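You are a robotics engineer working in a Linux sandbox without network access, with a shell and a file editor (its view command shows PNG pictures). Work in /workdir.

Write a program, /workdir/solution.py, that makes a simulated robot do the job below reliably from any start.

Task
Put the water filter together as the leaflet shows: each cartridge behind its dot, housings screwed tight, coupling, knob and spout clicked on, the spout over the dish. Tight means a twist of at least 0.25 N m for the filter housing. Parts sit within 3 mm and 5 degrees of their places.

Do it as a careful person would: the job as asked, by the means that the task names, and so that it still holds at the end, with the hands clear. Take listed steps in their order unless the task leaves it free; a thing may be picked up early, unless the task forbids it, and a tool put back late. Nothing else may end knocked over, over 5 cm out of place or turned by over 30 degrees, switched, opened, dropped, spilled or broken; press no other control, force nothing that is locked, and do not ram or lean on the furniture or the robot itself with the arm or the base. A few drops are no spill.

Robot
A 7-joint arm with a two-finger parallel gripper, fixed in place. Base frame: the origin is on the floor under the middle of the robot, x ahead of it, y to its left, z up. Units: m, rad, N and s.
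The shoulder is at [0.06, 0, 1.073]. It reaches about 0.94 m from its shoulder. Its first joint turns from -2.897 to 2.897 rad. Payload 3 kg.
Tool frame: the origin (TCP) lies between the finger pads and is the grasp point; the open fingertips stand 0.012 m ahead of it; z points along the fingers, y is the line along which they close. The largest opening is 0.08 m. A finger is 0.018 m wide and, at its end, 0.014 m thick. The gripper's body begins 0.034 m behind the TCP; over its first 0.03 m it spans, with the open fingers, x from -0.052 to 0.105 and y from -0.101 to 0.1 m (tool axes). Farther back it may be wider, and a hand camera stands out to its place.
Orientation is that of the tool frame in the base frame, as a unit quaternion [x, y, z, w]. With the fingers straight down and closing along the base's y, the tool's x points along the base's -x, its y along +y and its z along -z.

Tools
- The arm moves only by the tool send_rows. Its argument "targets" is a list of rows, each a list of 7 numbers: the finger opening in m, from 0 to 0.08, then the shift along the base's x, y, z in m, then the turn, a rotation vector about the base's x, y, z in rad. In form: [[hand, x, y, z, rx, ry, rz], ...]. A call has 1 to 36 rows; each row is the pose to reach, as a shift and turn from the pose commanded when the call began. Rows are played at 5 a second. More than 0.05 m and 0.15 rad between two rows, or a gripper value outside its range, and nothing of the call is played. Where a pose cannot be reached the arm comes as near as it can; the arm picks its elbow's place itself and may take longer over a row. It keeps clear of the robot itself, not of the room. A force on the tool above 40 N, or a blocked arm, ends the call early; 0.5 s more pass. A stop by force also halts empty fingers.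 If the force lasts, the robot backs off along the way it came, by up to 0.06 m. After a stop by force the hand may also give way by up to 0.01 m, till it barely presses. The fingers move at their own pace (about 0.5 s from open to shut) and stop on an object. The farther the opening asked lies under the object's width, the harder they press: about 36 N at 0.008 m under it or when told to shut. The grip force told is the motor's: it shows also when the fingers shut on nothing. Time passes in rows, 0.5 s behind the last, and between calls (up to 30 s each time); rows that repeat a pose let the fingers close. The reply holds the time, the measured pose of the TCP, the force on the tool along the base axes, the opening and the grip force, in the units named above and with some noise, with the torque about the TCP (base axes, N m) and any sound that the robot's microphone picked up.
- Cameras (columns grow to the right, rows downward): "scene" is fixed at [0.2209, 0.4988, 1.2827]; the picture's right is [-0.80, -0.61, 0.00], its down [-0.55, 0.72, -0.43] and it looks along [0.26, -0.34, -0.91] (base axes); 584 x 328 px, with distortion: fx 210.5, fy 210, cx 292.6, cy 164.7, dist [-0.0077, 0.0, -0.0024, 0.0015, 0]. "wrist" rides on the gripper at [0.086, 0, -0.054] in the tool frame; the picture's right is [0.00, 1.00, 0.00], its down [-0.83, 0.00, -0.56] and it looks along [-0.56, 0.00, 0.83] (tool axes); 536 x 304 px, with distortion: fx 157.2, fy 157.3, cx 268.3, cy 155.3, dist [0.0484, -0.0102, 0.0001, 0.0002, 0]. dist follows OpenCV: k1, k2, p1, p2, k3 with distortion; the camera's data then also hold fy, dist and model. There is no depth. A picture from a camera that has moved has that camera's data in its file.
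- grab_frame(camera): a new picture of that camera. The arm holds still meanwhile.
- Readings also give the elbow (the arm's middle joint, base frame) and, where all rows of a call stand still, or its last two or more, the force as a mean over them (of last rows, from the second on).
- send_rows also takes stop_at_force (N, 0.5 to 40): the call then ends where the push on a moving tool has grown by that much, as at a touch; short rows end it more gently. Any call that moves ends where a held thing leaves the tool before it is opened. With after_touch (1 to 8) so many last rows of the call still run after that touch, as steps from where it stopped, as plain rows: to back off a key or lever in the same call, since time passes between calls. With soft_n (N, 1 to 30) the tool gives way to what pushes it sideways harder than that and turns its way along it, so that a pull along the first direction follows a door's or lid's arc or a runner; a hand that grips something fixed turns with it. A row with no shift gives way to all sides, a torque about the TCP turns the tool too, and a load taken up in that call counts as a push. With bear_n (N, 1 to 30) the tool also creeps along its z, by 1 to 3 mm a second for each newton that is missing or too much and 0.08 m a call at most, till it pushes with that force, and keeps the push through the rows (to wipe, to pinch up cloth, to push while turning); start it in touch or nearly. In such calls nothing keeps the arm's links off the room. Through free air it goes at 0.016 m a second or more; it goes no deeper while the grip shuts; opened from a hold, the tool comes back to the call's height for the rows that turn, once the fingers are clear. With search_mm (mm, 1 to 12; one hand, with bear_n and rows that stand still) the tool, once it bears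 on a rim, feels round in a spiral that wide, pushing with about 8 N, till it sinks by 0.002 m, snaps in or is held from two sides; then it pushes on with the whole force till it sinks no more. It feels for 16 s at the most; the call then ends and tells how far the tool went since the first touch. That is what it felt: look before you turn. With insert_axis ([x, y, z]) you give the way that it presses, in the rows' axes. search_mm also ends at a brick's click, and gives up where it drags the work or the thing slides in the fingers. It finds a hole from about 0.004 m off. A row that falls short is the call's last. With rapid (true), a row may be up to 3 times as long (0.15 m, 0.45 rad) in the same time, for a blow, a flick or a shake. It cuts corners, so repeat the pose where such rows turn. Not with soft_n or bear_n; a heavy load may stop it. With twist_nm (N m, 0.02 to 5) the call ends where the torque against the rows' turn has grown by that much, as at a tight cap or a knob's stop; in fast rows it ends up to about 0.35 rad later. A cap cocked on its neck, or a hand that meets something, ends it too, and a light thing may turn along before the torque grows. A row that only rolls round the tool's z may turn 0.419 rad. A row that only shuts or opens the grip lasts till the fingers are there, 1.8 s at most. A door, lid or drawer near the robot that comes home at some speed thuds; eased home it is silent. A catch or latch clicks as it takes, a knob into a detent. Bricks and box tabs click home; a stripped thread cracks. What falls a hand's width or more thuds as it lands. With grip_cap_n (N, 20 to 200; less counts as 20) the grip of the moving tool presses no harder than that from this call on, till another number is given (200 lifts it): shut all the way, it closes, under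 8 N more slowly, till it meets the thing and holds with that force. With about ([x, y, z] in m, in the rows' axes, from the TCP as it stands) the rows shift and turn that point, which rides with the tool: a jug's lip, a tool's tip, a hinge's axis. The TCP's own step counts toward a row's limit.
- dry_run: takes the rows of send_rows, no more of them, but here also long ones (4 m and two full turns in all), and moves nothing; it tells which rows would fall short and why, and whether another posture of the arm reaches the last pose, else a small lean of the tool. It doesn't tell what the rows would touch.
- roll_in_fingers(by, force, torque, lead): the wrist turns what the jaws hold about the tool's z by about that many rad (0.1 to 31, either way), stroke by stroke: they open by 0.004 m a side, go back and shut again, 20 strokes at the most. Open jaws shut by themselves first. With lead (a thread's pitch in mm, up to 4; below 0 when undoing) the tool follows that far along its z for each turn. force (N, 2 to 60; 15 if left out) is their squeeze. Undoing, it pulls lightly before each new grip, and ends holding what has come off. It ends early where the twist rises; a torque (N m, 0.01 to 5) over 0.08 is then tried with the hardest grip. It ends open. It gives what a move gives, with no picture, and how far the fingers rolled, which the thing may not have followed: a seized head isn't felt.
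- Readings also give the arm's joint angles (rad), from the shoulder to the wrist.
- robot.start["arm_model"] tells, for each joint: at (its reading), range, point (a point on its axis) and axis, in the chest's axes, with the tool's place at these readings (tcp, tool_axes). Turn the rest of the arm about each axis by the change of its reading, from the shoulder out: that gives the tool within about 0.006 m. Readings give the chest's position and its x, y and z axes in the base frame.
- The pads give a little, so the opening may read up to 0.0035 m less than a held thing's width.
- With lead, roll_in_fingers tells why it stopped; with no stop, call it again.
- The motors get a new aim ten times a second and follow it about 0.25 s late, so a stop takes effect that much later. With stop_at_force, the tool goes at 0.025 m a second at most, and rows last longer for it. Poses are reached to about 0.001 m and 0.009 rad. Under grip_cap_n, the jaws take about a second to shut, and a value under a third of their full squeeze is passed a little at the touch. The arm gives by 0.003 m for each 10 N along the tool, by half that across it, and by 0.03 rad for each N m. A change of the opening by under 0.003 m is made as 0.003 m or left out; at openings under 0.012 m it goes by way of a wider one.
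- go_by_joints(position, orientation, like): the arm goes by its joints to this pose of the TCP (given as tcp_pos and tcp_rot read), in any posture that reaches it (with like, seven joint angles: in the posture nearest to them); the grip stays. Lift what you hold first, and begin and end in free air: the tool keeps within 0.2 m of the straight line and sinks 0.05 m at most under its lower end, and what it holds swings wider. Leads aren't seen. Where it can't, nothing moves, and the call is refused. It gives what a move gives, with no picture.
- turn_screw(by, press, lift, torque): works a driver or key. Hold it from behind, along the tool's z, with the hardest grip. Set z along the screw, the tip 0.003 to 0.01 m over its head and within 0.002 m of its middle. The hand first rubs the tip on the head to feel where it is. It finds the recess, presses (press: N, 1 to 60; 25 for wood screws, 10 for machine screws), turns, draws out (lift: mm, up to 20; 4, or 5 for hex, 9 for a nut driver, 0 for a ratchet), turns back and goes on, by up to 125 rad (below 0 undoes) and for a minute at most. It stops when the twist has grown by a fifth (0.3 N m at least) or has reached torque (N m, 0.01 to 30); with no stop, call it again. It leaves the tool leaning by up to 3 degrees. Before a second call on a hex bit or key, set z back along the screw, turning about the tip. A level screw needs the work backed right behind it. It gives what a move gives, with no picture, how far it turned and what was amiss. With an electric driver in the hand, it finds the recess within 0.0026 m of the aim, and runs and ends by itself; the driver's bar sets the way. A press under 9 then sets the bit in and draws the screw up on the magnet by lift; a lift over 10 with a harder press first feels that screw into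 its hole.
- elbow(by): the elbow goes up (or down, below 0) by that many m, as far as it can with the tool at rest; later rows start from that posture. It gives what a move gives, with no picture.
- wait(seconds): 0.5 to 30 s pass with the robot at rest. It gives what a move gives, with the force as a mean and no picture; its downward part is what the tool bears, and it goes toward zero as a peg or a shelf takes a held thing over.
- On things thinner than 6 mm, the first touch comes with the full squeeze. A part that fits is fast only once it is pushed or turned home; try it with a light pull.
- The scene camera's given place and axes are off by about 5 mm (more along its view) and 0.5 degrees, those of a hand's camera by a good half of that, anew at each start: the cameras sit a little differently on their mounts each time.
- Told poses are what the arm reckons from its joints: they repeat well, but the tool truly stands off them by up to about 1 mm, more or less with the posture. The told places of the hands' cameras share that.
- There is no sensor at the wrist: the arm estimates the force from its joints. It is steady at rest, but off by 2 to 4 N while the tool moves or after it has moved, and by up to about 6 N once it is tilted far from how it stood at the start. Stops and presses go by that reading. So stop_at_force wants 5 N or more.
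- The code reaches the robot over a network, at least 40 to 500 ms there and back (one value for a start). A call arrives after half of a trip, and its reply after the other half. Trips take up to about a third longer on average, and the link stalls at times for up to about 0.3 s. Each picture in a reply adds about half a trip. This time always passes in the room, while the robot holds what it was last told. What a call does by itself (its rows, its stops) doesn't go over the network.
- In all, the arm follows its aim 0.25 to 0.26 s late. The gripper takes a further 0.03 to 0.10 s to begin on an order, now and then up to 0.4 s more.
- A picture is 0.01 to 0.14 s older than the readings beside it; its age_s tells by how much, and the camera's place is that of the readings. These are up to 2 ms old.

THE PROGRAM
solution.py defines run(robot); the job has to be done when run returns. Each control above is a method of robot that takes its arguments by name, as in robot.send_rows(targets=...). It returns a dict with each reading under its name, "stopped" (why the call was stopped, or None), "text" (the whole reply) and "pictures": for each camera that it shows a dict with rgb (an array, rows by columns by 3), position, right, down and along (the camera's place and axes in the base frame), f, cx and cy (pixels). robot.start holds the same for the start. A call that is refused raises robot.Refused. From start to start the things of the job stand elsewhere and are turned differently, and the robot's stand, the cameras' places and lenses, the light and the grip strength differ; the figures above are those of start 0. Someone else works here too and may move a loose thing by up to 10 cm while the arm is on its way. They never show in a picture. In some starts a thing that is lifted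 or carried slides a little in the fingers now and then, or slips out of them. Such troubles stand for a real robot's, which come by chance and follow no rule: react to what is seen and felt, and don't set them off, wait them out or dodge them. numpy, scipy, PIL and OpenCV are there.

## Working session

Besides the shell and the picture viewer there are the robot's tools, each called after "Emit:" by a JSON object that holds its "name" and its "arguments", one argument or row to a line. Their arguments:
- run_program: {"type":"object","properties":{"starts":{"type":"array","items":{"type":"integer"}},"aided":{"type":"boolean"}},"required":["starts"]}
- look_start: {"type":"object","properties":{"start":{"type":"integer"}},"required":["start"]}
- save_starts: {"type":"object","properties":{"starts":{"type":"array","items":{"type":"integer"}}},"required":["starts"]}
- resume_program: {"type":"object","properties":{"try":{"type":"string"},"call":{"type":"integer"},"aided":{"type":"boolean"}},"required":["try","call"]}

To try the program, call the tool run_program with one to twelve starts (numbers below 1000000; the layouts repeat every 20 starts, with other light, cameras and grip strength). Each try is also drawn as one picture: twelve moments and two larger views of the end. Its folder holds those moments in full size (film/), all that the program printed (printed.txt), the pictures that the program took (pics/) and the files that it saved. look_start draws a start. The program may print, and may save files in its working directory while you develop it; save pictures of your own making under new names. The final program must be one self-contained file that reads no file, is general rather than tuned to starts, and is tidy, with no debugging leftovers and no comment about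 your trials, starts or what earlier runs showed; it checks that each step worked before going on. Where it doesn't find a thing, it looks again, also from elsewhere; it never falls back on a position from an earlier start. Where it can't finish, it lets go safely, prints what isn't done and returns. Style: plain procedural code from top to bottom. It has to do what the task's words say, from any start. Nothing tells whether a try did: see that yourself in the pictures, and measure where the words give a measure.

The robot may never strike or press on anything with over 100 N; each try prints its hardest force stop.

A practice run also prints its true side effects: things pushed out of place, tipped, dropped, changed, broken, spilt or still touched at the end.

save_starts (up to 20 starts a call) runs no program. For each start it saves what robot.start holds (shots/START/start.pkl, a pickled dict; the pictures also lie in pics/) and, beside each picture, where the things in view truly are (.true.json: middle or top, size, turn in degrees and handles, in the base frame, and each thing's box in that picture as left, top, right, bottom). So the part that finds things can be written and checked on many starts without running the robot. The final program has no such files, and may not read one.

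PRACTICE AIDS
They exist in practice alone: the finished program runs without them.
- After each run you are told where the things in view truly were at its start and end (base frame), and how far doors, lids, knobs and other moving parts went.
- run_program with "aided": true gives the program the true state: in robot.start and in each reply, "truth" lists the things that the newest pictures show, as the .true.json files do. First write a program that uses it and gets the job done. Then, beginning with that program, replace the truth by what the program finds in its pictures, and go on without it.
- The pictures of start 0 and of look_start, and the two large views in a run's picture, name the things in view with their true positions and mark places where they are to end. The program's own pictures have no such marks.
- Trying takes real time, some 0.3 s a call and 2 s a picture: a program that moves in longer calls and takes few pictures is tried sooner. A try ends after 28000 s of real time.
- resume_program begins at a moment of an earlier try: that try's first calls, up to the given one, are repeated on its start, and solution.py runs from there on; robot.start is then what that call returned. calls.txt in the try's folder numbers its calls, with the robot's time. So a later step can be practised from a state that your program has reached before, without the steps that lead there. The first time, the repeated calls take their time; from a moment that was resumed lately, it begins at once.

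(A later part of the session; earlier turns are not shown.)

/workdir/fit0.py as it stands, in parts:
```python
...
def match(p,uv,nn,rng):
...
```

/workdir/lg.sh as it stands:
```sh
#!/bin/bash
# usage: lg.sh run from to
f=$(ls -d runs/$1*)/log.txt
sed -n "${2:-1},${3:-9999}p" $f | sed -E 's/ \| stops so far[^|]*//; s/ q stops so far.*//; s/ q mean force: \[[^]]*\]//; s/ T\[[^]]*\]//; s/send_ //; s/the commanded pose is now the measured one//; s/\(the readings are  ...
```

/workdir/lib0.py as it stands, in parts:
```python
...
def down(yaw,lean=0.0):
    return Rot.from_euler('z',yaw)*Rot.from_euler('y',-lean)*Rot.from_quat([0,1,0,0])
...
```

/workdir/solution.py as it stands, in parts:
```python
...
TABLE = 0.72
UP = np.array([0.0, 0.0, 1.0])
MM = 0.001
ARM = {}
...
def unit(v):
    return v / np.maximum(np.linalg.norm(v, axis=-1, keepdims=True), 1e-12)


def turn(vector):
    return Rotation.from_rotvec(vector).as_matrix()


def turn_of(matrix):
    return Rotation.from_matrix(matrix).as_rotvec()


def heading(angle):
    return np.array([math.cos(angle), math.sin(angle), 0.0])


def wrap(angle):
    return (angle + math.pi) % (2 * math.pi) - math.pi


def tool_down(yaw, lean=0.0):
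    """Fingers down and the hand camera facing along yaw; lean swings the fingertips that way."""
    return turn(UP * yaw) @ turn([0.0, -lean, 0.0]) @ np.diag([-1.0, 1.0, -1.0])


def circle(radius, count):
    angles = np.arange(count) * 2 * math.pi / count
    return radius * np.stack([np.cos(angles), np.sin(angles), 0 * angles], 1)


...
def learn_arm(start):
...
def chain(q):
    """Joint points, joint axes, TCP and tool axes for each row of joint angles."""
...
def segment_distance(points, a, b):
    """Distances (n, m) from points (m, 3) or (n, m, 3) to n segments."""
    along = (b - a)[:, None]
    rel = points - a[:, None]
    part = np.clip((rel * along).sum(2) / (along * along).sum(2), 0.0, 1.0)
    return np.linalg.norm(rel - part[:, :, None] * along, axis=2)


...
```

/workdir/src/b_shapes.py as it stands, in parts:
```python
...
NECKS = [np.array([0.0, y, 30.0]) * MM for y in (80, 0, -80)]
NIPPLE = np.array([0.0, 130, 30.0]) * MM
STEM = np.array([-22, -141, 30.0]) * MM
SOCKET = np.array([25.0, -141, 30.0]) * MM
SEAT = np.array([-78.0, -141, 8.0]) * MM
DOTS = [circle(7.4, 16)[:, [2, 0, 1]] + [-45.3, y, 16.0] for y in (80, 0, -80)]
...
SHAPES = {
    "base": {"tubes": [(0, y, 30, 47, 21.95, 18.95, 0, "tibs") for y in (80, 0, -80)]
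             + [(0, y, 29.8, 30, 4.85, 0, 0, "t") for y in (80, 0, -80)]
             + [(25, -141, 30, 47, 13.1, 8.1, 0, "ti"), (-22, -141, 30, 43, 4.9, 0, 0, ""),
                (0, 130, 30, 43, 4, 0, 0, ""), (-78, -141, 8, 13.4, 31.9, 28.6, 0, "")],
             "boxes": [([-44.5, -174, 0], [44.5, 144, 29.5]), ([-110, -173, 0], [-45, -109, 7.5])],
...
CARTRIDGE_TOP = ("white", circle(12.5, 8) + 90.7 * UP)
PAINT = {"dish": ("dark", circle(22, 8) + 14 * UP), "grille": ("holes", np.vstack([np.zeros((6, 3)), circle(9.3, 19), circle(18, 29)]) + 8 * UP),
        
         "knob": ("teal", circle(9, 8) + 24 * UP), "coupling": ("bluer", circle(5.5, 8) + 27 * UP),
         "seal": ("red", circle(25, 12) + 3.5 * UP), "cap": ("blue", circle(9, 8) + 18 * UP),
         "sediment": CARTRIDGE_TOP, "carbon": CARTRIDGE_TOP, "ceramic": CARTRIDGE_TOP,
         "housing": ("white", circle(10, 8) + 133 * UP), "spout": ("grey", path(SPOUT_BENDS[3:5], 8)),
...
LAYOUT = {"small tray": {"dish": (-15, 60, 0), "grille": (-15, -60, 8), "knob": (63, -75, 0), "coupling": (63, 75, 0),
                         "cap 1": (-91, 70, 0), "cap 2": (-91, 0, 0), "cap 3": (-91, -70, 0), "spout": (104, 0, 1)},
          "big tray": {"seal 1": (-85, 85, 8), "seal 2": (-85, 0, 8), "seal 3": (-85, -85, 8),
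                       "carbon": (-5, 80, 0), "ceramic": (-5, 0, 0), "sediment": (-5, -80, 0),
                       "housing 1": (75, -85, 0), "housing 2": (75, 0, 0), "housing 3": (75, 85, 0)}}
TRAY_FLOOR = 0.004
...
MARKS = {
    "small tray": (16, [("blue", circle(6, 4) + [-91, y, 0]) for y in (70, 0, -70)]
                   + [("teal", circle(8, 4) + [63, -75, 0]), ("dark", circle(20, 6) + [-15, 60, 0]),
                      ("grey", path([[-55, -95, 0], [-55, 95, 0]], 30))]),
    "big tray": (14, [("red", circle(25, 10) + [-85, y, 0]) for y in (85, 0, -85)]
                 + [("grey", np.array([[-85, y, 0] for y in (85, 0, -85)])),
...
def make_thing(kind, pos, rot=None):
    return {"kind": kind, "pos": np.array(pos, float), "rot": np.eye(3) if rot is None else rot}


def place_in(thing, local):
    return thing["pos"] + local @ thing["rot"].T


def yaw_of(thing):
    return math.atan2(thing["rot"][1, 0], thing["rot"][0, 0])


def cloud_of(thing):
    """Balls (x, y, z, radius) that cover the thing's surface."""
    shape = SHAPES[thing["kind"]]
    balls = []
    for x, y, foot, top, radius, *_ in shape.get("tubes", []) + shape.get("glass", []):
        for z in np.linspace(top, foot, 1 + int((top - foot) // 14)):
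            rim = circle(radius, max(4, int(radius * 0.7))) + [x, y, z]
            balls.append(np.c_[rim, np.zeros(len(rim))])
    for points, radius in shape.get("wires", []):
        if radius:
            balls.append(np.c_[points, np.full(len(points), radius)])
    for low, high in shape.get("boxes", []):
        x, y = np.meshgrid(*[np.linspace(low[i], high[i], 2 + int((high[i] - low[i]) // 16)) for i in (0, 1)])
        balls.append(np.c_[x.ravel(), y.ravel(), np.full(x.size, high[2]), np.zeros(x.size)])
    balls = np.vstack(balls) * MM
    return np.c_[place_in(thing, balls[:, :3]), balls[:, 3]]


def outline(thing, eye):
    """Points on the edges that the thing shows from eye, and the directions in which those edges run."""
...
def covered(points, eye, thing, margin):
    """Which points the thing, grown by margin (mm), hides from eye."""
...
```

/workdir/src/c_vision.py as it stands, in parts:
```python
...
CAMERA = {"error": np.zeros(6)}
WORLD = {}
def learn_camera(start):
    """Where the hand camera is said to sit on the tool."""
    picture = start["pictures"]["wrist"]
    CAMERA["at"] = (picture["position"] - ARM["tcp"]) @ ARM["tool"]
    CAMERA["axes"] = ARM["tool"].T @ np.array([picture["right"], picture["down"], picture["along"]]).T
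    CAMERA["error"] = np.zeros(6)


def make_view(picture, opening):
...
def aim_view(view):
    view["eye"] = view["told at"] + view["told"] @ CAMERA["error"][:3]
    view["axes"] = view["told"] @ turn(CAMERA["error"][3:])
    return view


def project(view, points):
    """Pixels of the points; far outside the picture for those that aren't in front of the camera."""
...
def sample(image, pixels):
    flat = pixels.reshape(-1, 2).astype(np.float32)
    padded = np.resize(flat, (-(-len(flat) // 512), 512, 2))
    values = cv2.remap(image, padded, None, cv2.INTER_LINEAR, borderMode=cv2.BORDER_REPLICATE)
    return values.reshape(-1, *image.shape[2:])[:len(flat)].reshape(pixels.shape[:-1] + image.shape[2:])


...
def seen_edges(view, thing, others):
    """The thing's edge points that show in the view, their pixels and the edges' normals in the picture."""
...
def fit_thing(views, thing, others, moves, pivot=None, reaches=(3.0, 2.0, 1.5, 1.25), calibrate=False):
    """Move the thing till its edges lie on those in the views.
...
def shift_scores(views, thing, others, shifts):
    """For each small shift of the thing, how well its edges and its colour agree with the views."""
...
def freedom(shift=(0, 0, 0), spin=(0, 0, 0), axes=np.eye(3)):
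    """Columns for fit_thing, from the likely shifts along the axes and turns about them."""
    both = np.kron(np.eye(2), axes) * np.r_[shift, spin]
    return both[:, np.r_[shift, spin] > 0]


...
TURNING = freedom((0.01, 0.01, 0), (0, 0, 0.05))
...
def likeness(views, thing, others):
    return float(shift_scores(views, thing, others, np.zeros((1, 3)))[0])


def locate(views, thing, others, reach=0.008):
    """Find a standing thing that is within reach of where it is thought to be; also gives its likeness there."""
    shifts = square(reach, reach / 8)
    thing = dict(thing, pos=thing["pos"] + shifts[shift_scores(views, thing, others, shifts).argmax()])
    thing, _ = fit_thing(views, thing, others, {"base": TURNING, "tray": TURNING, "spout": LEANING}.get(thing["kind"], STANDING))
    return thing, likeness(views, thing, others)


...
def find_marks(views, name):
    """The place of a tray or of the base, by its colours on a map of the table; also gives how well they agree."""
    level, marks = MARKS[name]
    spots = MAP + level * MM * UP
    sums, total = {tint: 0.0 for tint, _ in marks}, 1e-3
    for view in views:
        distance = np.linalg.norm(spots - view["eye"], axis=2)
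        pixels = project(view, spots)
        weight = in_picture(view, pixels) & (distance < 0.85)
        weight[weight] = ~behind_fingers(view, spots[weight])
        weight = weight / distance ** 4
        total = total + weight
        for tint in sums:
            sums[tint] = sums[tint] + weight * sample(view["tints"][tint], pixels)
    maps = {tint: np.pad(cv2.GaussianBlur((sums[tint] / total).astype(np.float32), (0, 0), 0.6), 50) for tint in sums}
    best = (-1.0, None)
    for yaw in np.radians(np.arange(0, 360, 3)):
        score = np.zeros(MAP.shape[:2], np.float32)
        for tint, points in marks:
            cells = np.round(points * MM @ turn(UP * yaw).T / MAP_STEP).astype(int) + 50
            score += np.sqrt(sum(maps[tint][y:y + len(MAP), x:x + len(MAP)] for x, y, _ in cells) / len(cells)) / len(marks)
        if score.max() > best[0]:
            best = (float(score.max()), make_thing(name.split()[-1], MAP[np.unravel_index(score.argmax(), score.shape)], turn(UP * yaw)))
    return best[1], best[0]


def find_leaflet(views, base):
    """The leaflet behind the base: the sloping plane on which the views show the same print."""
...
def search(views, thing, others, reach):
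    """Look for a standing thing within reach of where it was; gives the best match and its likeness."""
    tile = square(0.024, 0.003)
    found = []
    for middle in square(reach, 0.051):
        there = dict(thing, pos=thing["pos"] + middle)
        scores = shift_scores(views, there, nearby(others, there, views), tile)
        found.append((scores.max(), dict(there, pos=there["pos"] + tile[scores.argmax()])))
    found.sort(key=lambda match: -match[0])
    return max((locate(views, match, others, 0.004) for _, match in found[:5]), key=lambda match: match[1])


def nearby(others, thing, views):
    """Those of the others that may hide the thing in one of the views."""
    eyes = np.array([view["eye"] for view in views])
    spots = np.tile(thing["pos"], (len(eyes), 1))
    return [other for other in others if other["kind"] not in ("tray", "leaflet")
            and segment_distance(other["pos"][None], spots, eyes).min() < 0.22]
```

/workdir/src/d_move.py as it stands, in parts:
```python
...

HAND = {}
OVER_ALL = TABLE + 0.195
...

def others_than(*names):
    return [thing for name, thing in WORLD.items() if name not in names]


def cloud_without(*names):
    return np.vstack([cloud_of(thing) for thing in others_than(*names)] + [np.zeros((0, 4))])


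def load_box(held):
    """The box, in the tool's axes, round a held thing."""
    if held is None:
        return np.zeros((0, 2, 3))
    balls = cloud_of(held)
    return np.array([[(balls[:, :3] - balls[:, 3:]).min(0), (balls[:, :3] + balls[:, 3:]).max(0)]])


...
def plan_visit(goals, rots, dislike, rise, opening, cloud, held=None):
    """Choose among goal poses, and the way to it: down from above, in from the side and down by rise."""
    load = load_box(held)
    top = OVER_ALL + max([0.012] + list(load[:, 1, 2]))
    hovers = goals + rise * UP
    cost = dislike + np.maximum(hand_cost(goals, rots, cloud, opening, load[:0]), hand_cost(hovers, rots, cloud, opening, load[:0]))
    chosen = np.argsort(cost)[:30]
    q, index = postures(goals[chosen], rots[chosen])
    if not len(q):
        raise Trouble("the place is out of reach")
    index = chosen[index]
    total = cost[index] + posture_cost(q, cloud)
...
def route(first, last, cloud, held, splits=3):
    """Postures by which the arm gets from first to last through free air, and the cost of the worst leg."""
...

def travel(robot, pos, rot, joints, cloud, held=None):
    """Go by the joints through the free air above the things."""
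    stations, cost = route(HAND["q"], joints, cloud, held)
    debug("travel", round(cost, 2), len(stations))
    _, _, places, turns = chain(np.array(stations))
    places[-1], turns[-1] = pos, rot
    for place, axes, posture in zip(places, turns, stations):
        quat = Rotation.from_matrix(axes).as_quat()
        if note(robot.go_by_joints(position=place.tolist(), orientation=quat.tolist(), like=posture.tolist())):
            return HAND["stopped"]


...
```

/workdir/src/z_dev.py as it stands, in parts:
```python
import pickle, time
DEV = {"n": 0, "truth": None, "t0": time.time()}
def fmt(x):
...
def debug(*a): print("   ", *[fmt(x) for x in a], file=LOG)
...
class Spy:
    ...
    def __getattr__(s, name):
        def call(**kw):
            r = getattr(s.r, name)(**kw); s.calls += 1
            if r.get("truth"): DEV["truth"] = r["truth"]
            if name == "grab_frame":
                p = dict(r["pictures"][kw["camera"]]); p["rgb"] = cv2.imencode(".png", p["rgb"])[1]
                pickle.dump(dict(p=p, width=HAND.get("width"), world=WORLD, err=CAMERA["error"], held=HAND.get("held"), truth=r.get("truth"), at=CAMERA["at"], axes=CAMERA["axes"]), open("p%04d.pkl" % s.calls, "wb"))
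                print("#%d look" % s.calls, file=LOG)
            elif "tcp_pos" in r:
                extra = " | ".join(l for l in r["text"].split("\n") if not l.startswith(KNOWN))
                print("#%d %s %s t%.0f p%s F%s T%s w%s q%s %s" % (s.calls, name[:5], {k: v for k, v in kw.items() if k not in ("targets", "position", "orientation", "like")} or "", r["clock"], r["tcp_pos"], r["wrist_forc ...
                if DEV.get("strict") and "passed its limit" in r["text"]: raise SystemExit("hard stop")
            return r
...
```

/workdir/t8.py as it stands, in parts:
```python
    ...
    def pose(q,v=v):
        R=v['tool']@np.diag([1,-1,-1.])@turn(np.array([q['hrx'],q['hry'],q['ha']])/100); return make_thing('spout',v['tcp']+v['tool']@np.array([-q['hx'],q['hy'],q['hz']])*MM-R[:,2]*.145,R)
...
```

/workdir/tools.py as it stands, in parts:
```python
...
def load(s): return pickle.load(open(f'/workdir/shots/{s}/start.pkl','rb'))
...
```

```bash
cd /workdir; python - <<'E'
s=open('src/b_shapes.py').read()
s=s.replace('shape = SHAPES[thing["kind"]]','shape = shape_of(thing)')
s=s.replace('''def place_in(''','''def shape_of(thing):
    return thing.get("shape", SHAPES[thing["kind"]])


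def place_in(''',1)
open('src/b_shapes.py','w').write(s)

s=open('src/d_move.py').read()
a=s.index('HAND = {}'); b=s.index('def others_than')
s=s[:a]+'''HAND = {"held": None, "plan": None}
OVER_ALL = TABLE + 0.215


class Trouble(Exception):
    """A step didn't go as it should."""


def note(reply, may_stop=False):
    """Keep the readings; a lost load or a stop that wasn't looked for is trouble."""
    HAND.update(pos=np.array(reply["tcp_pos"]), rot=Rotation.from_quat(reply["tcp_rot"]).as_matrix(),
                q=np.array(reply["joint angles"]), width=reply["width"], force=np.array(reply["wrist_force"]),
                torque=np.array(reply["torque"]), text=reply["text"])
    held = HAND["held"]
    if held and HAND["width"] < max(0.002, held["width"] - 0.006):
        HAND["held"] = None
        WORLD[held["name"]] = dict(held_in_world(held, HAND["pos"], HAND["rot"]), lost=True)
        raise Trouble(f"the {held['name']} slipped out of the fingers")
    if reply["stopped"] and not may_stop:
        raise Trouble(f"the arm stopped: {reply['stopped']}")
    return reply["stopped"]


def held_in_world(held, pos, rot):
    return make_thing(held["kind"], pos + rot @ held["pos"], rot @ held["rot"])


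def play(robot, steps, **options):
    """Send rows of shift and turn with the present opening; gives the reason if one of the options ended them."""
    rows = [[HAND["opening"], *map(float, step)] for step in steps]
    return note(robot.send_rows(targets=rows, **options), may_stop=bool(options))


def glide(robot, shift, spin=(0, 0, 0), pace=0.03, rest=1, **options):
    """Go straight by shift and spin, at pace (m for each row)."""
    step = np.r_[shift, spin]
    count = int(min(36 - rest, max(1, math.ceil(max(np.linalg.norm(shift) / pace, np.linalg.norm(spin) / 0.13)))))
    return play(robot, [step * min(1.0, (i + 1) / count) for i in range(count + rest)], **options)


def move(robot, pos, rot=None, **options):
    spin = np.zeros(3) if rot is None else turn_of(rot @ HAND["rot"].T)
    return glide(robot, pos - HAND["pos"], spin, **options)


def settle(robot, pos, rot):
    """Make small moves till the readings agree with the pose."""
    for _ in range(4):
        if np.linalg.norm(pos - HAND["pos"]) < 0.0004 and np.linalg.norm(turn_of(rot @ HAND["rot"].T)) < 0.004:
            return
        move(robot, pos, rot, pace=0.008, rest=2)
    if np.linalg.norm(pos - HAND["pos"]) > 0.002:
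        raise Trouble("the arm doesn't get to its place")


def set_fingers(robot, opening):
    HAND["opening"] = float(np.clip(opening, 0.0, 0.08))
    play(robot, np.zeros((3, 6)))


def look(robot):
    return make_view(robot.grab_frame(camera="wrist")["pictures"]["wrist"], HAND["width"])


'''+s[b:]
a=s.index('def travel(')
s=s[:a]+'''def travel(robot, pos, rot, joints, cloud):
    """Go by the joints through the free air above the things."""
    stations, cost = route(HAND["q"], joints, cloud, HAND["held"])
    debug("travel", round(cost, 2), len(stations))
    _, _, places, turns = chain(np.array(stations))
    places[-1], turns[-1] = pos, rot
    for place, axes, posture in zip(places, turns, stations):
        quat = Rotation.from_matrix(axes).as_quat()
        try:
            note(robot.go_by_joints(position=place.tolist(), orientation=quat.tolist(), like=posture.tolist()))
        except robot.Refused:
            debug("REFUSED")
            _, _, line, tools = chain(np.linspace(HAND["q"], posture, 5))
            for i in range(1, 5):
                move(robot, np.r_[line[i, :2], max(line[i, 2], min(line[0, 2], line[4, 2]))], tools[i], rest=0)
    move(robot, pos, rot)


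def go_over(robot, plan, cloud):
    debug("plan", round(plan["cost"], 2), plan["offset"], np.round(plan["final"], 1))
    if plan["cost"] > 40:
        raise Trouble("there is no room for the hand")
    go_clear(robot)
    travel(robot, plan["top"], plan["rot"], plan["joints"], cloud)


def go_down(robot, plan):
    HAND["plan"] = plan
    if plan["offset"].any():
        move(robot, plan["hover"] + plan["offset"], plan["rot"], pace=0.02, rest=0)
    move(robot, plan["hover"], plan["rot"], pace=0.02, rest=2)


def go_clear(robot):
    """Back up into the free air, the way that the hand came down."""
    plan, HAND["plan"] = HAND["plan"], None
    if plan and HAND["pos"][2] < plan["hover"][2] - 0.003:
        move(robot, np.r_[HAND["pos"][:2], plan["hover"][2]], pace=0.008, rest=0)
    if plan and plan["offset"].any():
        glide(robot, plan["offset"], pace=0.02, rest=0)
    top = clear_height(HAND["held"])
    if HAND["pos"][2] < top - 0.005:
        move(robot, np.r_[HAND["pos"][:2], top], rest=0)


def clear_height(held):
    return OVER_ALL + max([0.012] + list(load_box(held)[:, 1, 2]))
'''
s=s.replace('top = OVER_ALL + max([0.012] + list(load[:, 1, 2]))','top = clear_height(held)')
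open('src/d_move.py','w').write(s)
E
cat > src/e_track.py <<'E'


# ---------------------------------------------------------------- keeping track of the things

FITTED = {}
CARTRIDGES = ("sediment", "carbon", "ceramic")
# The likeness below which a thing doesn't count as seen.
FAINT = {"dish": 0.3, "grille": 0.23, "housing": 0.33, "spout": 0.38, "base": 0.36}


def seen(thing, score):
    return score > FAINT.get(thing["kind"], 0.4)


def assembly():
    """The base and the parts on it as one thing."""
    shape = dict(SHAPES["base"], tubes=list(SHAPES["base"]["tubes"]))
    for name, local in FITTED.items():
        x, y, z = local / MM
        shape["tubes"] += [(x, y, z + foot, z + top, *rest) for _, _, foot, top, *rest in shape_of(WORLD[name])["tubes"]]
    return dict(WORLD["base"], shape=shape)


def set_base(base):
    WORLD["base"] = make_thing("base", base["pos"], base["rot"])
    for name, local in FITTED.items():
        WORLD[name] = make_thing(WORLD[name]["kind"], place_in(base, local), base["rot"])


def hiders(view, *names):
    """What may stand in front of the named things in the view."""
    things = [thing for thing in others_than(*names) if thing["kind"] not in ("tray", "leaflet") and "lost" not in thing]
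    return things + ([held_in_world(HAND["held"], view["tcp"], view["tool"])] if HAND["held"] else [])


def track_base(view, reach, *ignored):
    """Find the base anew in the view; gives how far it was from where it was thought to be."""
    before, others = assembly(), hiders(view, "base", *FITTED, *ignored)
    base, score = locate([view], before, others, reach)
    debug("base", np.round((base["pos"] - before["pos"])[:2] * 1e3, 1), round(math.degrees(wrap(yaw_of(base) - yaw_of(before))), 2), round(score, 2))
    if not seen(base, score):
        turned = [dict(before, rot=turn(UP * angle) @ before["rot"]) for angle in np.arange(-0.4, 0.41, 0.08)]
        base, score = max((search([view], guess, others, 0.11) for guess in turned), key=lambda match: match[1])
        debug("BASE SEARCHED", base["pos"], score)
        if not seen(base, score):
            raise Trouble("the base isn't to be seen")
    set_base(base)
    return np.linalg.norm(place_in(base, SOCKET) - place_in(before, SOCKET)) + np.linalg.norm(base["pos"] - before["pos"])


def ground_under(thing):
    """The height at which the thing's foot stands at its place: on the table, on a tray or on a tray's rails."""
    for tray, parts in LAYOUT.items():
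        local = (thing["pos"] - WORLD[tray]["pos"]) @ WORLD[tray]["rot"] / MM
        if np.abs(local[:2]).max() < 123:
            rests = [z for name, (x, y, z) in parts.items() if name.split()[0] == thing["kind"]
                     and math.hypot(local[0] - x, (local[1] - y) * (0.3 if thing["kind"] == "seal" else 1)) < 15]
            return TABLE + TRAY_FLOOR + max(rests + [0]) * MM
    return TABLE


def track_part(views, name, reach):
    """Find a loose part anew, near its place or else round about; gives whether it was seen."""
    before, others = WORLD[name], hiders(views[0], name)
    thing, score = locate(views, before, nearby(others, before, views), reach)
    debug("part", name, np.round((thing["pos"] - before["pos"])[:2] * 1e3, 1), round(score, 2))
    if not seen(thing, score):
        thing, score = search(views, before, others, 0.11)
        thing = dict(thing, pos=np.r_[thing["pos"][:2], ground_under(thing)])
        thing, score = locate(views, thing, others, 0.01)
        debug("SEARCHED", name, np.round((thing["pos"] - before["pos"]) * 1e3, 1), round(score, 2))
        if not seen(thing, 0.9 * score):
            return False
    WORLD[name] = thing
    return True


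def track_around(view, spot, *ignored):
    """Follow the loose parts near the spot, so that the hand keeps clear of any that were moved."""
    for name, thing in list(WORLD.items()):
        if (thing["kind"] in PAINT and name not in ("base", *FITTED, *ignored) and "lost" not in thing
                and np.linalg.norm((thing["pos"] - spot)[:2]) < 0.26 and well_shown(view, name)):
            track_part([view], name, 0.004)


def well_shown(view, name):
    thing = WORLD[name]
    shown = len(seen_edges(view, thing, nearby(hiders(view, name), thing, [view]))[0])
    points = outline(thing, view["eye"])[0]
    return shown > 0.7 * (~covered(points, view["eye"], thing, -0.3)).sum()


def look_from(robot, pos, yaw, lean=0.0):
    """Take a picture from about this pose."""
    cloud = cloud_without()
    choices = [(spin, shift) for spin in (0, 0.3, -0.3) for shift in np.vstack([np.zeros(3), circle(0.06, 6), 0.06 * UP])]
    plan = plan_visit(np.array([pos + shift for _, shift in choices]), np.array([tool_down(yaw + spin, lean) for spin, _ in choices]),
                      np.array([abs(spin) + 10 * np.linalg.norm(shift) for spin, shift in choices]), 0.0, 0.08, cloud, HAND["held"])
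    go_over(robot, plan, cloud)
    if np.linalg.norm(plan["hover"] - plan["top"]) > 0.001:
        go_down(robot, plan)
    return look(robot)


def bearing_of(pos):
    return math.atan2(pos[1] - ARM["point"][0, 1], pos[0] - ARM["point"][0, 0])


def survey(robot):
    """Find the base, the trays and the leaflet from high above."""
    move(robot, np.r_[HAND["pos"][:2], 1.1])
    views = []
    for radius, lean, bearings in ((0.36, -0.15, (-0.45, 0.15, 0.75, 1.35)), (0.46, 0.0, (-1.2, -0.5, 0.2, 0.9, 1.6))):
        for bearing in sorted(bearings, reverse=bool(bearing_of(HAND["pos"]) > 0.45)):
            views.append(look_from(robot, ARM["point"][0] * [1, 1, 0] + radius * heading(bearing) + 1.1 * UP, bearing, lean))
        found = {name: find_marks(views, name) for name in MARKS}
        debug("marks", {name: round(score, 2) for name, (_, score) in found.items()})
        if all(score > 0.75 for _, score in found.values()):
            break
    for name, (thing, score) in found.items():
        if score < 0.62:
            raise Trouble(f"the {name} wasn't found")
        WORLD[name] = locate(views, thing, [])[0]
    set_leaflet(views)
    for tray in LAYOUT:
        lay_out(tray)
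    return views


def set_leaflet(views):
    """Where the leaflet isn't made out, the room right behind the base is kept clear."""
    leaflet, score = find_leaflet(views, WORLD["base"])
    debug("leaflet", score)
    WORLD["leaflet"] = leaflet if score > 0.8 else make_thing("leaflet", place_in(WORLD["base"], np.array([0.06, 0, 0])), WORLD["base"]["rot"])


def lay_out(tray):
    for name, local in LAYOUT[tray].items():
        lean = turn([0, -0.075 if name == "spout" else 0, 0])
        WORLD[name] = make_thing(name.split()[0], place_in(WORLD[tray], np.array(local) * MM) + TRAY_FLOOR * UP, WORLD[tray]["rot"] @ lean)


def study_base(robot, far_views):
    """Look at the base from several sides. That tells where the camera truly sits on the hand, and shows the dots."""
    views = []
    for local, spin, lean in (((-40, -15, 250), 0, 0.1), ((-40, -60, 230), -1.1, 0), ((-40, 30, 230), 1.1, 0),
                              ((-20, -60, 100), 0, 0), ((-70, 0, 110), 0, 0.25)):
        views.append(look_from(robot, place_in(WORLD["base"], np.array(local) * MM), yaw_of(WORLD["base"]) + spin, lean))
        track_base(views[-1], 0.012)
        views[-1]["base"] = WORLD["base"]["pos"]
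    views = [view for view in views if np.linalg.norm(view["base"] - WORLD["base"]["pos"]) < 0.025]
    base, share = fit_thing(views, WORLD["base"], [], TURNING, reaches=(8, 6, 4, 3, 2, 1.5, 1.25), calibrate=True)
    debug("camera", np.round(CAMERA["error"] * [1e3, 1e3, 1e3, 57.3, 57.3, 57.3], 2), share)
    set_base(base)
    set_leaflet([aim_view(view) for view in far_views[:4] + views[:3]])
    return views[-1]


def shade(view, points, white):
    """How much darker and how much more orange the points are than the white ones."""
    red, green, blue = np.log(np.median(sample(view["image"], project(view, points)), 0) + 8) \
        - np.log(np.median(sample(view["image"], project(view, white)), 0) + 8)
    return np.array([-(red + green + blue) / 3, red - blue])


def match_colours(shades):
    """Which cartridge each of three shades stands for: the most orange is ceramic, the darker of the others carbon."""
    debug("shades", np.round(shades, 2))
    ceramic = max(range(3), key=lambda i: shades[i][1])
    sediment, carbon = sorted(set(range(3)) - {ceramic}, key=lambda i: shades[i][0])
    return {"sediment": sediment, "carbon": carbon, "ceramic": ceramic}


def read_dots(view):
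    """For each cartridge, the neck behind its dot."""
    base = WORLD["base"]
    middles = [dot.mean(0) for dot in DOTS]
    inner = [place_in(base, (middle + 0.4 * (dot - middle)) * MM) for dot, middle in zip(DOTS, middles)]
    beside = [place_in(base, (middle + np.array([[0, -18, 0], [0, 18, 0]])) * MM) for middle in middles]
    return match_colours([shade(view, points, white) for points, white in zip(inner, beside)])


def study_tray(robot, tray, far_views):
    """Find the parts on a tray from close by."""
    middle = WORLD[tray]["pos"]
    facing = yaw_of(WORLD[tray])
    view = look_from(robot, np.r_[middle[:2] - 0.02 * heading(facing)[:2], 0.98], facing + wrap(bearing_of(middle) - facing) / 2, -0.1)
    WORLD[tray] = locate([view] + far_views, WORLD[tray], [])[0]
    lay_out(tray)
    for name in LAYOUT[tray]:
        track_part([view], name, 0.008)
    if "carbon" in LAYOUT[tray]:
        things = [WORLD[name] for name in CARTRIDGES]
        fronts = [thing["pos"] + 0.0175 * unit((view["eye"] - thing["pos"]) * [1, 1, 0]) for thing in things]
        shades = [shade(view, front + np.outer(np.linspace(0.025, 0.07, 9), UP), place_in(thing, CARTRIDGE_TOP[1] * MM))
                  for front, thing in zip(fronts, things)]
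        for name, i in match_colours(shades).items():
            WORLD[name] = dict(things[i], kind=name)
E
cat > src/f_job.py <<'E'


# ---------------------------------------------------------------- taking a part

# For each kind (mm): the height of the grip over its foot, its width there, the opening for taking and for leaving it,
# how high it is held over its seat before it goes in, its top, and the push (N) that seats it.
CARTRIDGE_GRIP = (73, 36, 56, 56, 22, 102, 12)
GRIPS = {"dish": (20, 56, 76, 68, 12, 18, 12), "grille": (14, 48, 68, 60, 10, 8, 12), "knob": (17, 32, 52, 46, 21, 24, 32),
         "coupling": (17, 19, 42, 36, 23, 28, 32), "seal": (10, 4, 22, 14, 24, 4, 0), "cap": (15, 28, 44, 44, 15, 18, 20),
         "housing": (128, 36, 56, 54, 113, 133, 0), "spout": (147, 12, 40, 36, 23, 174, 32),
         "sediment": CARTRIDGE_GRIP, "carbon": CARTRIDGE_GRIP, "ceramic": CARTRIDGE_GRIP}
SEAL_WALL = 0.0249
YAWS = np.arange(-12, 12) * math.pi / 12


def grip_of(kind):
    keys = ("height", "width", "take", "leave", "hover", "top")
    return dict(zip(keys, np.array(GRIPS[kind][:6]) * MM), push=GRIPS[kind][6])


def hidden_share(things, eyes, others):
    """How much of each thing's outline the others hide from the eye that goes with it."""
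    shares = []
    for thing, eye in zip(things, eyes):
        points = outline(thing, eye)[0][::4]
        shares.append(np.any([covered(points, eye, other, 1.0) for other in others] + [np.zeros(len(points))], 0).mean())
    return np.array(shares)


def plan_take(name, cloud):
    """The best way to take a standing part; the plan's grip is the TCP's place from the part's foot."""
    thing = WORLD[name]
    kind, grip = thing["kind"], grip_of(thing["kind"])
    if kind == "spout":
        tip_lean = math.asin(thing["rot"][2, 0])
        choices = [(yaw_of(thing) + math.pi + spin, lean - tip_lean, grip["height"] * thing["rot"][:, 2], 4 * abs(spin) + 3 * lean)
                   for spin in (0, 0.12, -0.12, 0.25, -0.25) for lean in (0, 0.15, 0.3)]
    elif kind == "seal":
        across = yaw_of(WORLD["big tray"])
        raised = thing["pos"][2] > TABLE + 0.008
        choices = [(across + yaw, lean, side * SEAL_WALL * heading(across + yaw + math.pi / 2) + height * UP, 0.1 * abs(yaw) + 3 * abs(lean))
                   for yaw in ((0, math.pi) if raised else YAWS) for side in (1, -1) for lean in (0, -0.15, 0.15)
                   for height in [(grip["height"] if raised else 0.0125) + 0.007 * abs(lean)]]
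    else:
        choices = [(bearing_of(thing["pos"]) + yaw, lean, (grip["height"] + 0.005 * abs(lean)) * UP, 0.03 * yaw ** 2 + 4 * abs(lean))
                   for yaw in YAWS for lean in (0, -0.2, 0.2, -0.4)]
    rots = np.array([tool_down(yaw, lean) for yaw, lean, _, _ in choices])
    grips = np.array([choice[2] for choice in choices])
    rise = max(0.03, grip["top"] + 0.022 - grip["height"])
    eyes = thing["pos"] + grips + rise * UP + rots @ CAMERA["at"]
    others = [other for other in others_than(name) if other["kind"] in GRIPS and np.linalg.norm((other["pos"] - thing["pos"])[:2]) < 0.14]
    dislike = np.array([choice[3] for choice in choices]) + 3 * hidden_share([thing] * len(eyes), eyes, others)
    plan = plan_visit(thing["pos"] + grips, rots, dislike, rise, grip["take"], cloud)
    return dict(plan, grip=grips[plan["choice"]], foot=thing["pos"])


def find_again(robot, name):
    """Look round for a part that isn't where it was thought to be."""
    spot = WORLD[name]["pos"]
    for spin, height in ((0.0, 1.0), (1.0, 1.0), (-1.0, 1.0), (0.0, 1.1)):
        view = look_from(robot, np.r_[spot[:2], height], bearing_of(spot) + spin, -0.15)
        WORLD[name] = make_thing(WORLD[name]["kind"], np.r_[spot[:2], ground_under(WORLD[name])])
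        if track_part([view], name, 0.008):
            return
    WORLD[name]["lost"] = True
    raise Trouble(f"the {name} isn't to be found")


def go_to_part(robot, name):
    """Bring the open fingers just over the part, wherever it is by then."""
    for _ in range(5):
        if "lost" in WORLD[name]:
            find_again(robot, name)
        cloud = cloud_without(name)
        plan = plan_take(name, cloud)
        go_over(robot, plan, cloud_without())
        set_fingers(robot, grip_of(WORLD[name]["kind"])["take"])
        view = look(robot)
        if well_shown(view, name) and not track_part([view], name, 0.006):
            WORLD[name]["lost"] = True
            continue
        track_around(view, plan["goal"], name)
        if np.linalg.norm(WORLD[name]["pos"] - plan["foot"]) > 0.008 or np.abs(cloud_without(name) - cloud).max() > 0.012:
            continue
        go_down(robot, plan)
        if not track_part([look(robot)], name, 0.008):
            WORLD[name]["lost"] = True
        elif np.linalg.norm(WORLD[name]["pos"] - plan["foot"]) < 0.012:
            return plan
    raise Trouble(f"the {name} doesn't stay in view")


def take(robot, name):
    plan = go_to_part(robot, name)
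    thing = WORLD[name]
    kind, grip = thing["kind"], grip_of(thing["kind"])
    goal = place_in(thing, grip["height"] * UP) if kind == "spout" else thing["pos"] + plan["grip"]
    move(robot, np.r_[goal[:2], HAND["pos"][2] - 0.003], plan["rot"], pace=0.008)
    if move(robot, goal, plan["rot"], pace=0.005, rest=2, stop_at_force=10) and HAND["pos"][2] > goal[2] + 0.002:
        raise Trouble(f"the fingers met something on the way to the {name}")
    settle(robot, goal, plan["rot"])
    set_fingers(robot, 0.0)
    if not max(0.0025, grip["width"] - 0.004) < HAND["width"] < grip["width"] + 0.0025:
        set_fingers(robot, grip["take"])
        raise Trouble(f"the fingers didn't close on the {name} as they should")
    pos, rot = (thing["pos"] - HAND["pos"]) @ HAND["rot"], HAND["rot"].T @ thing["rot"]
    pos[1] = math.copysign(SEAL_WALL, pos[1]) if kind == "seal" else 0.0
    if kind == "spout":
        axis = unit(rot[:, 2] * [1, 0, 1])
        rot = np.stack([np.cross([0, -1, 0], axis), [0, -1, 0], axis], 1)
    HAND["held"] = dict(make_thing(kind, pos, rot), name=name, width=HAND["width"])
    del WORLD[name]
    glide(robot, (HAND["rot"] @ rot)[:, 2] * (0.025 if kind == "spout" else 0.012), pace=0.004, rest=2)
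    measure_held(look(robot), True)


def measure_held(view, fresh=False):
    """Measure how the held part sits in the fingers."""
    held = HAND["held"]
    before = held_in_world(held, view["tcp"], view["tool"])
    others = [WORLD["base"]] + [WORLD[name] for name in FITTED if held["kind"] != "housing"]
    long = held["kind"] in ("spout", "housing", *CARTRIDGES)
    level = np.stack([unit(np.cross(view["tool"][:, 1], before["rot"][:, 2])), view["tool"][:, 1], before["rot"][:, 2]], 1)
    moves = freedom((0.003, 0.001, 0), (0.002 * long, 0.004 * long, 0), level)
    thing, share = fit_thing([view], before, others, moves, pivot=view["tcp"])
    score = likeness([view], thing, others)
    debug("held", np.round((thing["pos"] - before["pos"]) @ view["tool"] * 1e3, 1), np.round(turn_of(thing["rot"] @ before["rot"].T) @ view["tool"], 3), round(share, 2), round(score, 2))
    held.update(pos=(thing["pos"] - view["tcp"]) @ view["tool"], rot=view["tool"].T @ thing["rot"])


# ---------------------------------------------------------------- fitting a part

def plan_put(local, cloud):
    """The best way to bring the held part, upright, to its seat on the base."""
    held, base = HAND["held"], WORLD["base"]
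    grip = grip_of(held["kind"])
    upright = base["rot"] @ held["rot"].T
    facing = wrap(math.atan2(-upright[0, 1], upright[1, 1]) - yaw_of(base))
    spins = np.zeros(1) if held["kind"] == "spout" else YAWS - facing
    rots = turn(np.outer(spins, UP)) @ upright
    goals = place_in(base, local) - rots @ held["pos"]
    if held["kind"] == "seal":
        goals += 0.02 * UP
    rise = 0.004 if held["kind"] == "seal" else grip["hover"]
    return plan_visit(goals, rots, 0.4 * wrap(spins + facing) ** 2 * (len(spins) > 1), rise, grip["leave"], cloud, held)


def seat_in_view(view, local):
    """Where the held part's foot is to end. A cap goes by the peg of its cartridge, which may lean."""
    seat = place_in(WORLD["base"], local)
    if HAND["held"]["kind"] == "cap":
        name = next(name for name in CARTRIDGES if name in FITTED and FITTED[name][1] == local[1])
        cartridge, _ = fit_thing([view], WORLD[name], hiders(view, name), freedom((0.001, 0.001, 0), (0.02, 0.02, 0)))
        debug("peg", np.round((place_in(cartridge, local - FITTED[name]) - seat) * 1e3, 1))
        seat = place_in(cartridge, local - FITTED[name])
    return seat


def line_up(robot, local, height):
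    """Bring the held part upright over its seat, height above it, by what the camera shows of both."""
    for _ in range(4):
        view = look(robot)
        measure_held(view)
        if track_base(view, 0.004) > 0.02:
            raise Trouble("the base was moved")
        seat = seat_in_view(view, local)
        held = HAND["held"]
        thing = held_in_world(held, view["tcp"], view["tool"])
        righting = np.cross(thing["rot"][:, 2], UP)
        if held["kind"] == "spout":
            righting = righting + UP * wrap(yaw_of(WORLD["base"]) - yaw_of(thing))
        rot = turn(righting) @ view["tool"]
        goal = seat + height * UP - rot @ held["pos"]
        miss = np.linalg.norm((seat - thing["pos"])[:2])
        debug("miss", np.round((seat - thing["pos"]) * 1e3, 1), np.round(righting, 3))
        settle(robot, goal + HAND["pos"] - view["tcp"], rot @ view["tool"].T @ HAND["rot"])
        if miss < 0.0015 and np.linalg.norm(righting) < 0.02:
            return
    raise Trouble("the part doesn't line up with its seat")


def gap_to(local):
    """How far the held part's foot is above its seat."""
    return (HAND["pos"] + HAND["rot"] @ HAND["held"]["pos"] - place_in(WORLD["base"], local))[2]


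def push_down(robot, depth, force):
    """Go down slowly till the push has grown to force, at most by depth and what the arm gives. Tells of a click."""
    glide(robot, -UP * (depth + 0.002 + 0.00035 * force), pace=0.0012 if force > 15 else 0.003, rest=2, stop_at_force=force)
    return "snap" in HAND["text"] or "click" in HAND["text"]


def insert(robot, local):
    """Lower the held part into its seat; tells of a click."""
    kind = HAND["held"]["kind"]
    grip = grip_of(kind)
    rim = {"housing": 0.0135}.get(kind, 0.0095 if grip["push"] > 15 else 0.003)
    for attempt in range(3):
        line_up(robot, local, 0.026 if kind == "housing" else grip["hover"])
        clicked = push_down(robot, gap_to(local), 10)
        debug("gap", gap_to(local) * 1e3)
        if gap_to(local) > rim and attempt:
            play(robot, np.zeros((30, 6)), bear_n=10, search_mm=3)
            debug("gap after search", gap_to(local) * 1e3)
        if gap_to(local) < rim:
            if grip["push"] > 15:
                clicked |= push_down(robot, gap_to(local), grip["push"])
                debug("gap after push", gap_to(local) * 1e3, clicked)
            return clicked
        glide(robot, UP * max(0.005, min(0.026, grip["hover"]) - gap_to(local)), pace=0.004, rest=2)
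    raise Trouble("the part doesn't go into its seat")


def leave(robot, local):
    """Open the fingers and draw them up past the part."""
    held, HAND["held"] = HAND["held"], None
    grip = grip_of(held["kind"])
    WORLD[held["name"]] = make_thing(held["kind"], place_in(WORLD["base"], local), WORLD["base"]["rot"])
    set_fingers(robot, grip["leave"])
    glide(robot, UP * max(0.025, grip["top"] + 0.02 - grip["height"]), pace=0.006, rest=2)


def height_over_seat(robot, name, local):
    """How high the part stands over its seat, by a picture; None where it isn't on it at all."""
    view = look(robot)
    track_base(view, 0.004, name)
    others = hiders(view, name)
    thing = make_thing(WORLD[name]["kind"], place_in(WORLD["base"], local), WORLD["base"]["rot"])
    lifts = np.outer(np.arange(-0.002, 0.022, 0.0005), UP)
    thing["pos"] = thing["pos"] + lifts[shift_scores([view], thing, others, lifts).argmax()]
    thing, share = fit_thing([view], thing, others, freedom((0.0003, 0.0003, 0.005)))
    score = likeness([view], thing, others)
    debug("over seat", name, np.round((thing["pos"] - place_in(WORLD["base"], local)) * 1e3, 1), round(share, 2), round(score, 2))
    return (thing["pos"] - place_in(WORLD["base"], local))[2] if seen(thing, 1.15 * score) else None


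def press(robot, name, local, spin=0.0):
    """Push a part home with the fingertips; gives how high it then stands over its seat."""
    kind = WORLD[name]["kind"]
    opening = {"seal": 0.048, "dish": 0.04}.get(kind, 0.0)
    cloud = cloud_without(name, "base")
    goal = place_in(WORLD["base"], local + [-0.022 * (kind == "spout"), 0, grip_of(kind)["top"] + 0.012])
    facing = math.atan2(-HAND["rot"][0, 1], HAND["rot"][1, 1]) + spin
    rots = np.array([tool_down(facing + yaw) for yaw in YAWS])
    plan = plan_visit(np.tile(goal, (len(rots), 1)), rots, 0.5 * np.abs(YAWS), 0.03, opening, cloud)
    if plan["choice"] != len(YAWS) // 2 or spin or np.linalg.norm(plan["hover"] - HAND["pos"]) > 0.05:
        go_over(robot, plan, cloud_without())
        go_down(robot, plan)
    set_fingers(robot, opening)
    settle(robot, plan["hover"], plan["rot"])
    push_down(robot, 0.03, 30 if kind in ("seal", "knob", "coupling", "cap", "spout") else 12)
    gap = HAND["pos"][2] - goal[2]
    debug("pressed", name, gap * 1e3)
    move(robot, plan["hover"] + 0.01 * UP, pace=0.008, rest=2)
    set_fingers(robot, max(opening, 0.05))
    return gap


def screw_on(robot, local):
    """Turn the held housing down its thread till it is tight, and feel that it is."""
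    held, HAND["held"] = HAND["held"], None
    WORLD[held["name"]] = make_thing("housing", place_in(WORLD["base"], local))
    for _ in range(4):
        note(robot.roll_in_fingers(by=20, force=25, torque=0.42, lead=3), may_stop=True)
        HAND["opening"] = HAND["width"]
        debug("screwed", (HAND["pos"] + HAND["rot"] @ held["pos"] - place_in(WORLD["base"], local)) * 1e3)
        if "rose" in HAND["text"]:
            set_fingers(robot, 0.0)
            rest = HAND["torque"][2]
            tight = play(robot, np.outer(np.linspace(0.01, 0.25, 25), [0, 0, 0, 0, 0, -1]), twist_nm=0.33)
            debug("twist", HAND["torque"][2] - rest, tight)
            set_fingers(robot, grip_of("housing")["leave"])
            if tight:
                glide(robot, UP * 0.03, pace=0.006, rest=2)
                return
    raise Trouble("the housing doesn't get tight")


def put(robot, local):
    """Fit the held part at this place on the base, and see that it sits there."""
    name, kind = HAND["held"]["name"], HAND["held"]["kind"]
    for _ in range(4):
        cloud = cloud_without()
        plan = plan_put(local, cloud)
        go_over(robot, plan, cloud)
        view = look(robot)
        measure_held(view)
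        moved = track_base(view, 0.008)
        track_around(view, plan["goal"])
        if moved < 0.01 and np.abs(cloud_without() - cloud).max() < 0.012:
            break
    go_down(robot, plan)
    clicked = False
    if kind == "seal":
        line_up(robot, local, 0.024)
        settle(robot, HAND["pos"] - UP * (gap_to(local) - 0.0205), HAND["rot"])
    elif kind == "housing":
        line_up(robot, local, grip_of(kind)["hover"])
        if glide(robot, -UP * (gap_to(local) - 0.026), pace=0.006, rest=2, stop_at_force=10):
            raise Trouble("the housing doesn't pass over its cartridge")
    if kind != "seal":
        clicked = insert(robot, local)
    if kind == "housing":
        screw_on(robot, local)
    else:
        leave(robot, local)
    for attempt in range(3):
        height = height_over_seat(robot, name, local)
        if height is None:
            break
        if height < 0.0018 and (clicked or attempt or kind not in ("knob", "coupling", "spout")):
            FITTED[name] = local
            return
        if kind == "housing" or attempt == 2:
            break
        press(robot, name, local, attempt * math.pi / 2)
    WORLD[name]["lost"] = True
    raise Trouble(f"the {name} doesn't sit in its place")


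def fit_part(robot, name, local):
    for _ in range(4):
        debug("=====", name)
        try:
            if not HAND["held"]:
                take(robot, name)
            put(robot, local)
            return
        except Trouble as trouble:
            print(f"{name}: {trouble}")
            debug("TROUBLE", trouble)
            if DEV.get("halt"):
                raise SystemExit


def run(robot):
    robot = Spy(robot)
    learn_arm(robot.start)
    learn_camera(robot.start)
    note(robot.start)
    HAND["opening"] = 0.08
    far_views = survey(robot)
    necks = read_dots(study_base(robot, far_views))
    study_tray(robot, "big tray", far_views)
    study_tray(robot, "small tray", far_views)
    steps = [("dish", SEAT), ("knob", STEM), ("coupling", NIPPLE), ("grille", SEAT + 0.014 * UP)]
    steps += [(f"seal {i + 1}", neck) for i, neck in enumerate(NECKS)]
    steps += [(name, NECKS[necks[name]]) for name in CARTRIDGES]
    steps += [(f"cap {i + 1}", neck + 0.092 * UP) for i, neck in enumerate(NECKS)]
    steps += [(f"housing {i + 1}", neck + 0.0035 * UP) for i, neck in enumerate(NECKS[::-1])]
    steps += [("spout", SOCKET)]
    for name, local in steps:
        fit_part(robot, name, local)
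    go_clear(robot)
    missing = [name for name, _ in steps if name not in FITTED]
    print("Not done: " + ", ".join(missing) if missing else "The water filter is put together.")
E
python - <<'E'
s=open('/workdir/src/c_vision.py').read()
s=s.replace('''        scores = shift_scores(views, there, nearby(others, there, views), tile)
''','''        scores = shift_scores(views, there, nearby(others, there, views), tile)
        for other in others:
            scores *= np.linalg.norm((there["pos"] + tile - other["pos"])[:, :2], axis=1) > 0.02
''')
s=s.replace('''    return [other for other in others if other["kind"] not in ("tray", "leaflet")
            and segment_distance(other["pos"][None], spots, eyes).min() < 0.22]''','''    return [other for other in others
            if segment_distance(other["pos"][None] * [1, 1, 0], spots * [1, 1, 0], eyes * [1, 1, 0] + 1e-6).min()
            < {"base": 0.25, "spout": 0.18}.get(other["kind"], 0.1)]''')
s=s.replace('''    maps = {tint: np.pad(cv2.GaussianBlur((sums[tint] / total).astype(np.float32), (0, 0), 0.6), 50) for tint in sums}
''','''    maps = {tint: np.pad(cv2.GaussianBlur((sums[tint] / total).astype(np.float32), (0, 0), 0.6), 50) for tint in sums}
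    if "red" in maps:
        maps["red"] = np.minimum(3 * maps["red"], 1.0)
''')
open('/workdir/src/c_vision.py','w').write(s)
s=open('/workdir/src/z_dev.py').read()
s=s.replace('"t0": time.time()}','"t0": time.time(), "halt": 1}').replace('world=WORLD,','world=WORLD, fitted=FITTED,')
open('/workdir/src/z_dev.py','w').write(s)
E
cat > build.sh <<'E'
#!/bin/bash
cd /workdir; cat src/[a-f]_*.py src/z_dev.py $1 > solution.py; python -m py_compile solution.py
E
chmod +x build.sh; ./build.sh
```

```text
(no output)
```

Emit:
{"name": "run_program", "arguments": {
  "starts": [0],
  "aided": true
}}

```text
start 0: the program ran to its end; ended at 182 s after 98 calls; force stops 1, the hardest at 40 N; side effects: filter base is still touched; picture: runs/023_start0/film.png
truly, at the start (base frame, m): water filter base middle [0.464, 0.142, 0.744], turned -86.0 degrees; housing seal middle [0.297, 0.552, 0.734], turned -2.0 degrees; sediment cartridge middle [0.371, 0.384, 0.775], turned -2.0 degrees; cartridge cap middle [0.318, -0.104, 0.733], turned -5.0 degrees; housing seal middle [0.294, 0.467, 0.734], turned -2.0 degrees; carbon cartridge middle [0.376, 0.544, 0.775], turned -2.0 degrees; cartridge cap middle [0.312, -0.174, 0.733], turned -5.0 degrees; housing seal middle [0.291, 0.382, 0.734], turned -2.0 degrees; ceramic cartridge middle [0.374, 0.464, 0.775], turned -2.0 degrees; cartridge cap middle [0.306, -0.243, 0.733], turned -5.0 degrees; drip dish middle [0.392, -0.12, 0.733], turned -5.0 degrees; drip grille middle [0.382, -0.24, 0.736], turned -5.0 degrees; filter housing middle [0.457, 0.546, 0.79], turned -2.0 degrees; filter housing middle [0.453, 0.461, 0.79], turned -2.0 degrees; filter housing middle [0.45, 0.376, 0.79], turned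 -2.0 degrees; inlet coupling middle [0.471, -0.112, 0.738], turned -5.0 degrees
truly, at the end (base frame, m): water filter base middle [0.463, 0.142, 0.744], turned -86.0 degrees; housing seal middle [0.297, 0.552, 0.734], turned -2.0 degrees; sediment cartridge middle [0.371, 0.384, 0.775], turned -2.0 degrees; cartridge cap middle [0.318, -0.104, 0.733], turned -5.0 degrees; housing seal middle [0.294, 0.467, 0.734], turned -2.0 degrees; carbon cartridge middle [0.376, 0.544, 0.775], turned -2.0 degrees; cartridge cap middle [0.312, -0.174, 0.733], turned -5.0 degrees; housing seal middle [0.291, 0.382, 0.734], turned -2.0 degrees; ceramic cartridge middle [0.374, 0.464, 0.775], turned -2.0 degrees; cartridge cap middle [0.306, -0.243, 0.733], turned -5.0 degrees; drip dish middle [0.427, 0.011, 0.737], turned 64.0 degrees; filter housing middle [0.457, 0.546, 0.79], turned -2.0 degrees; filter housing middle [0.453, 0.461, 0.79], turned -2.0 degrees; filter housing middle [0.45, 0.376, 0.79], turned -2.0 degrees; inlet coupling middle [0.471, -0.112, 0.738], turned -5.0 degrees; tap knob middle [0.482, 0.015, 0.762], turned -88.0 degrees
knob: the arm stopped: stopped in row 2: the force on the tool passed its limit at 40 N (the readings are from after the stop); the commanded pose is now the measured one
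```

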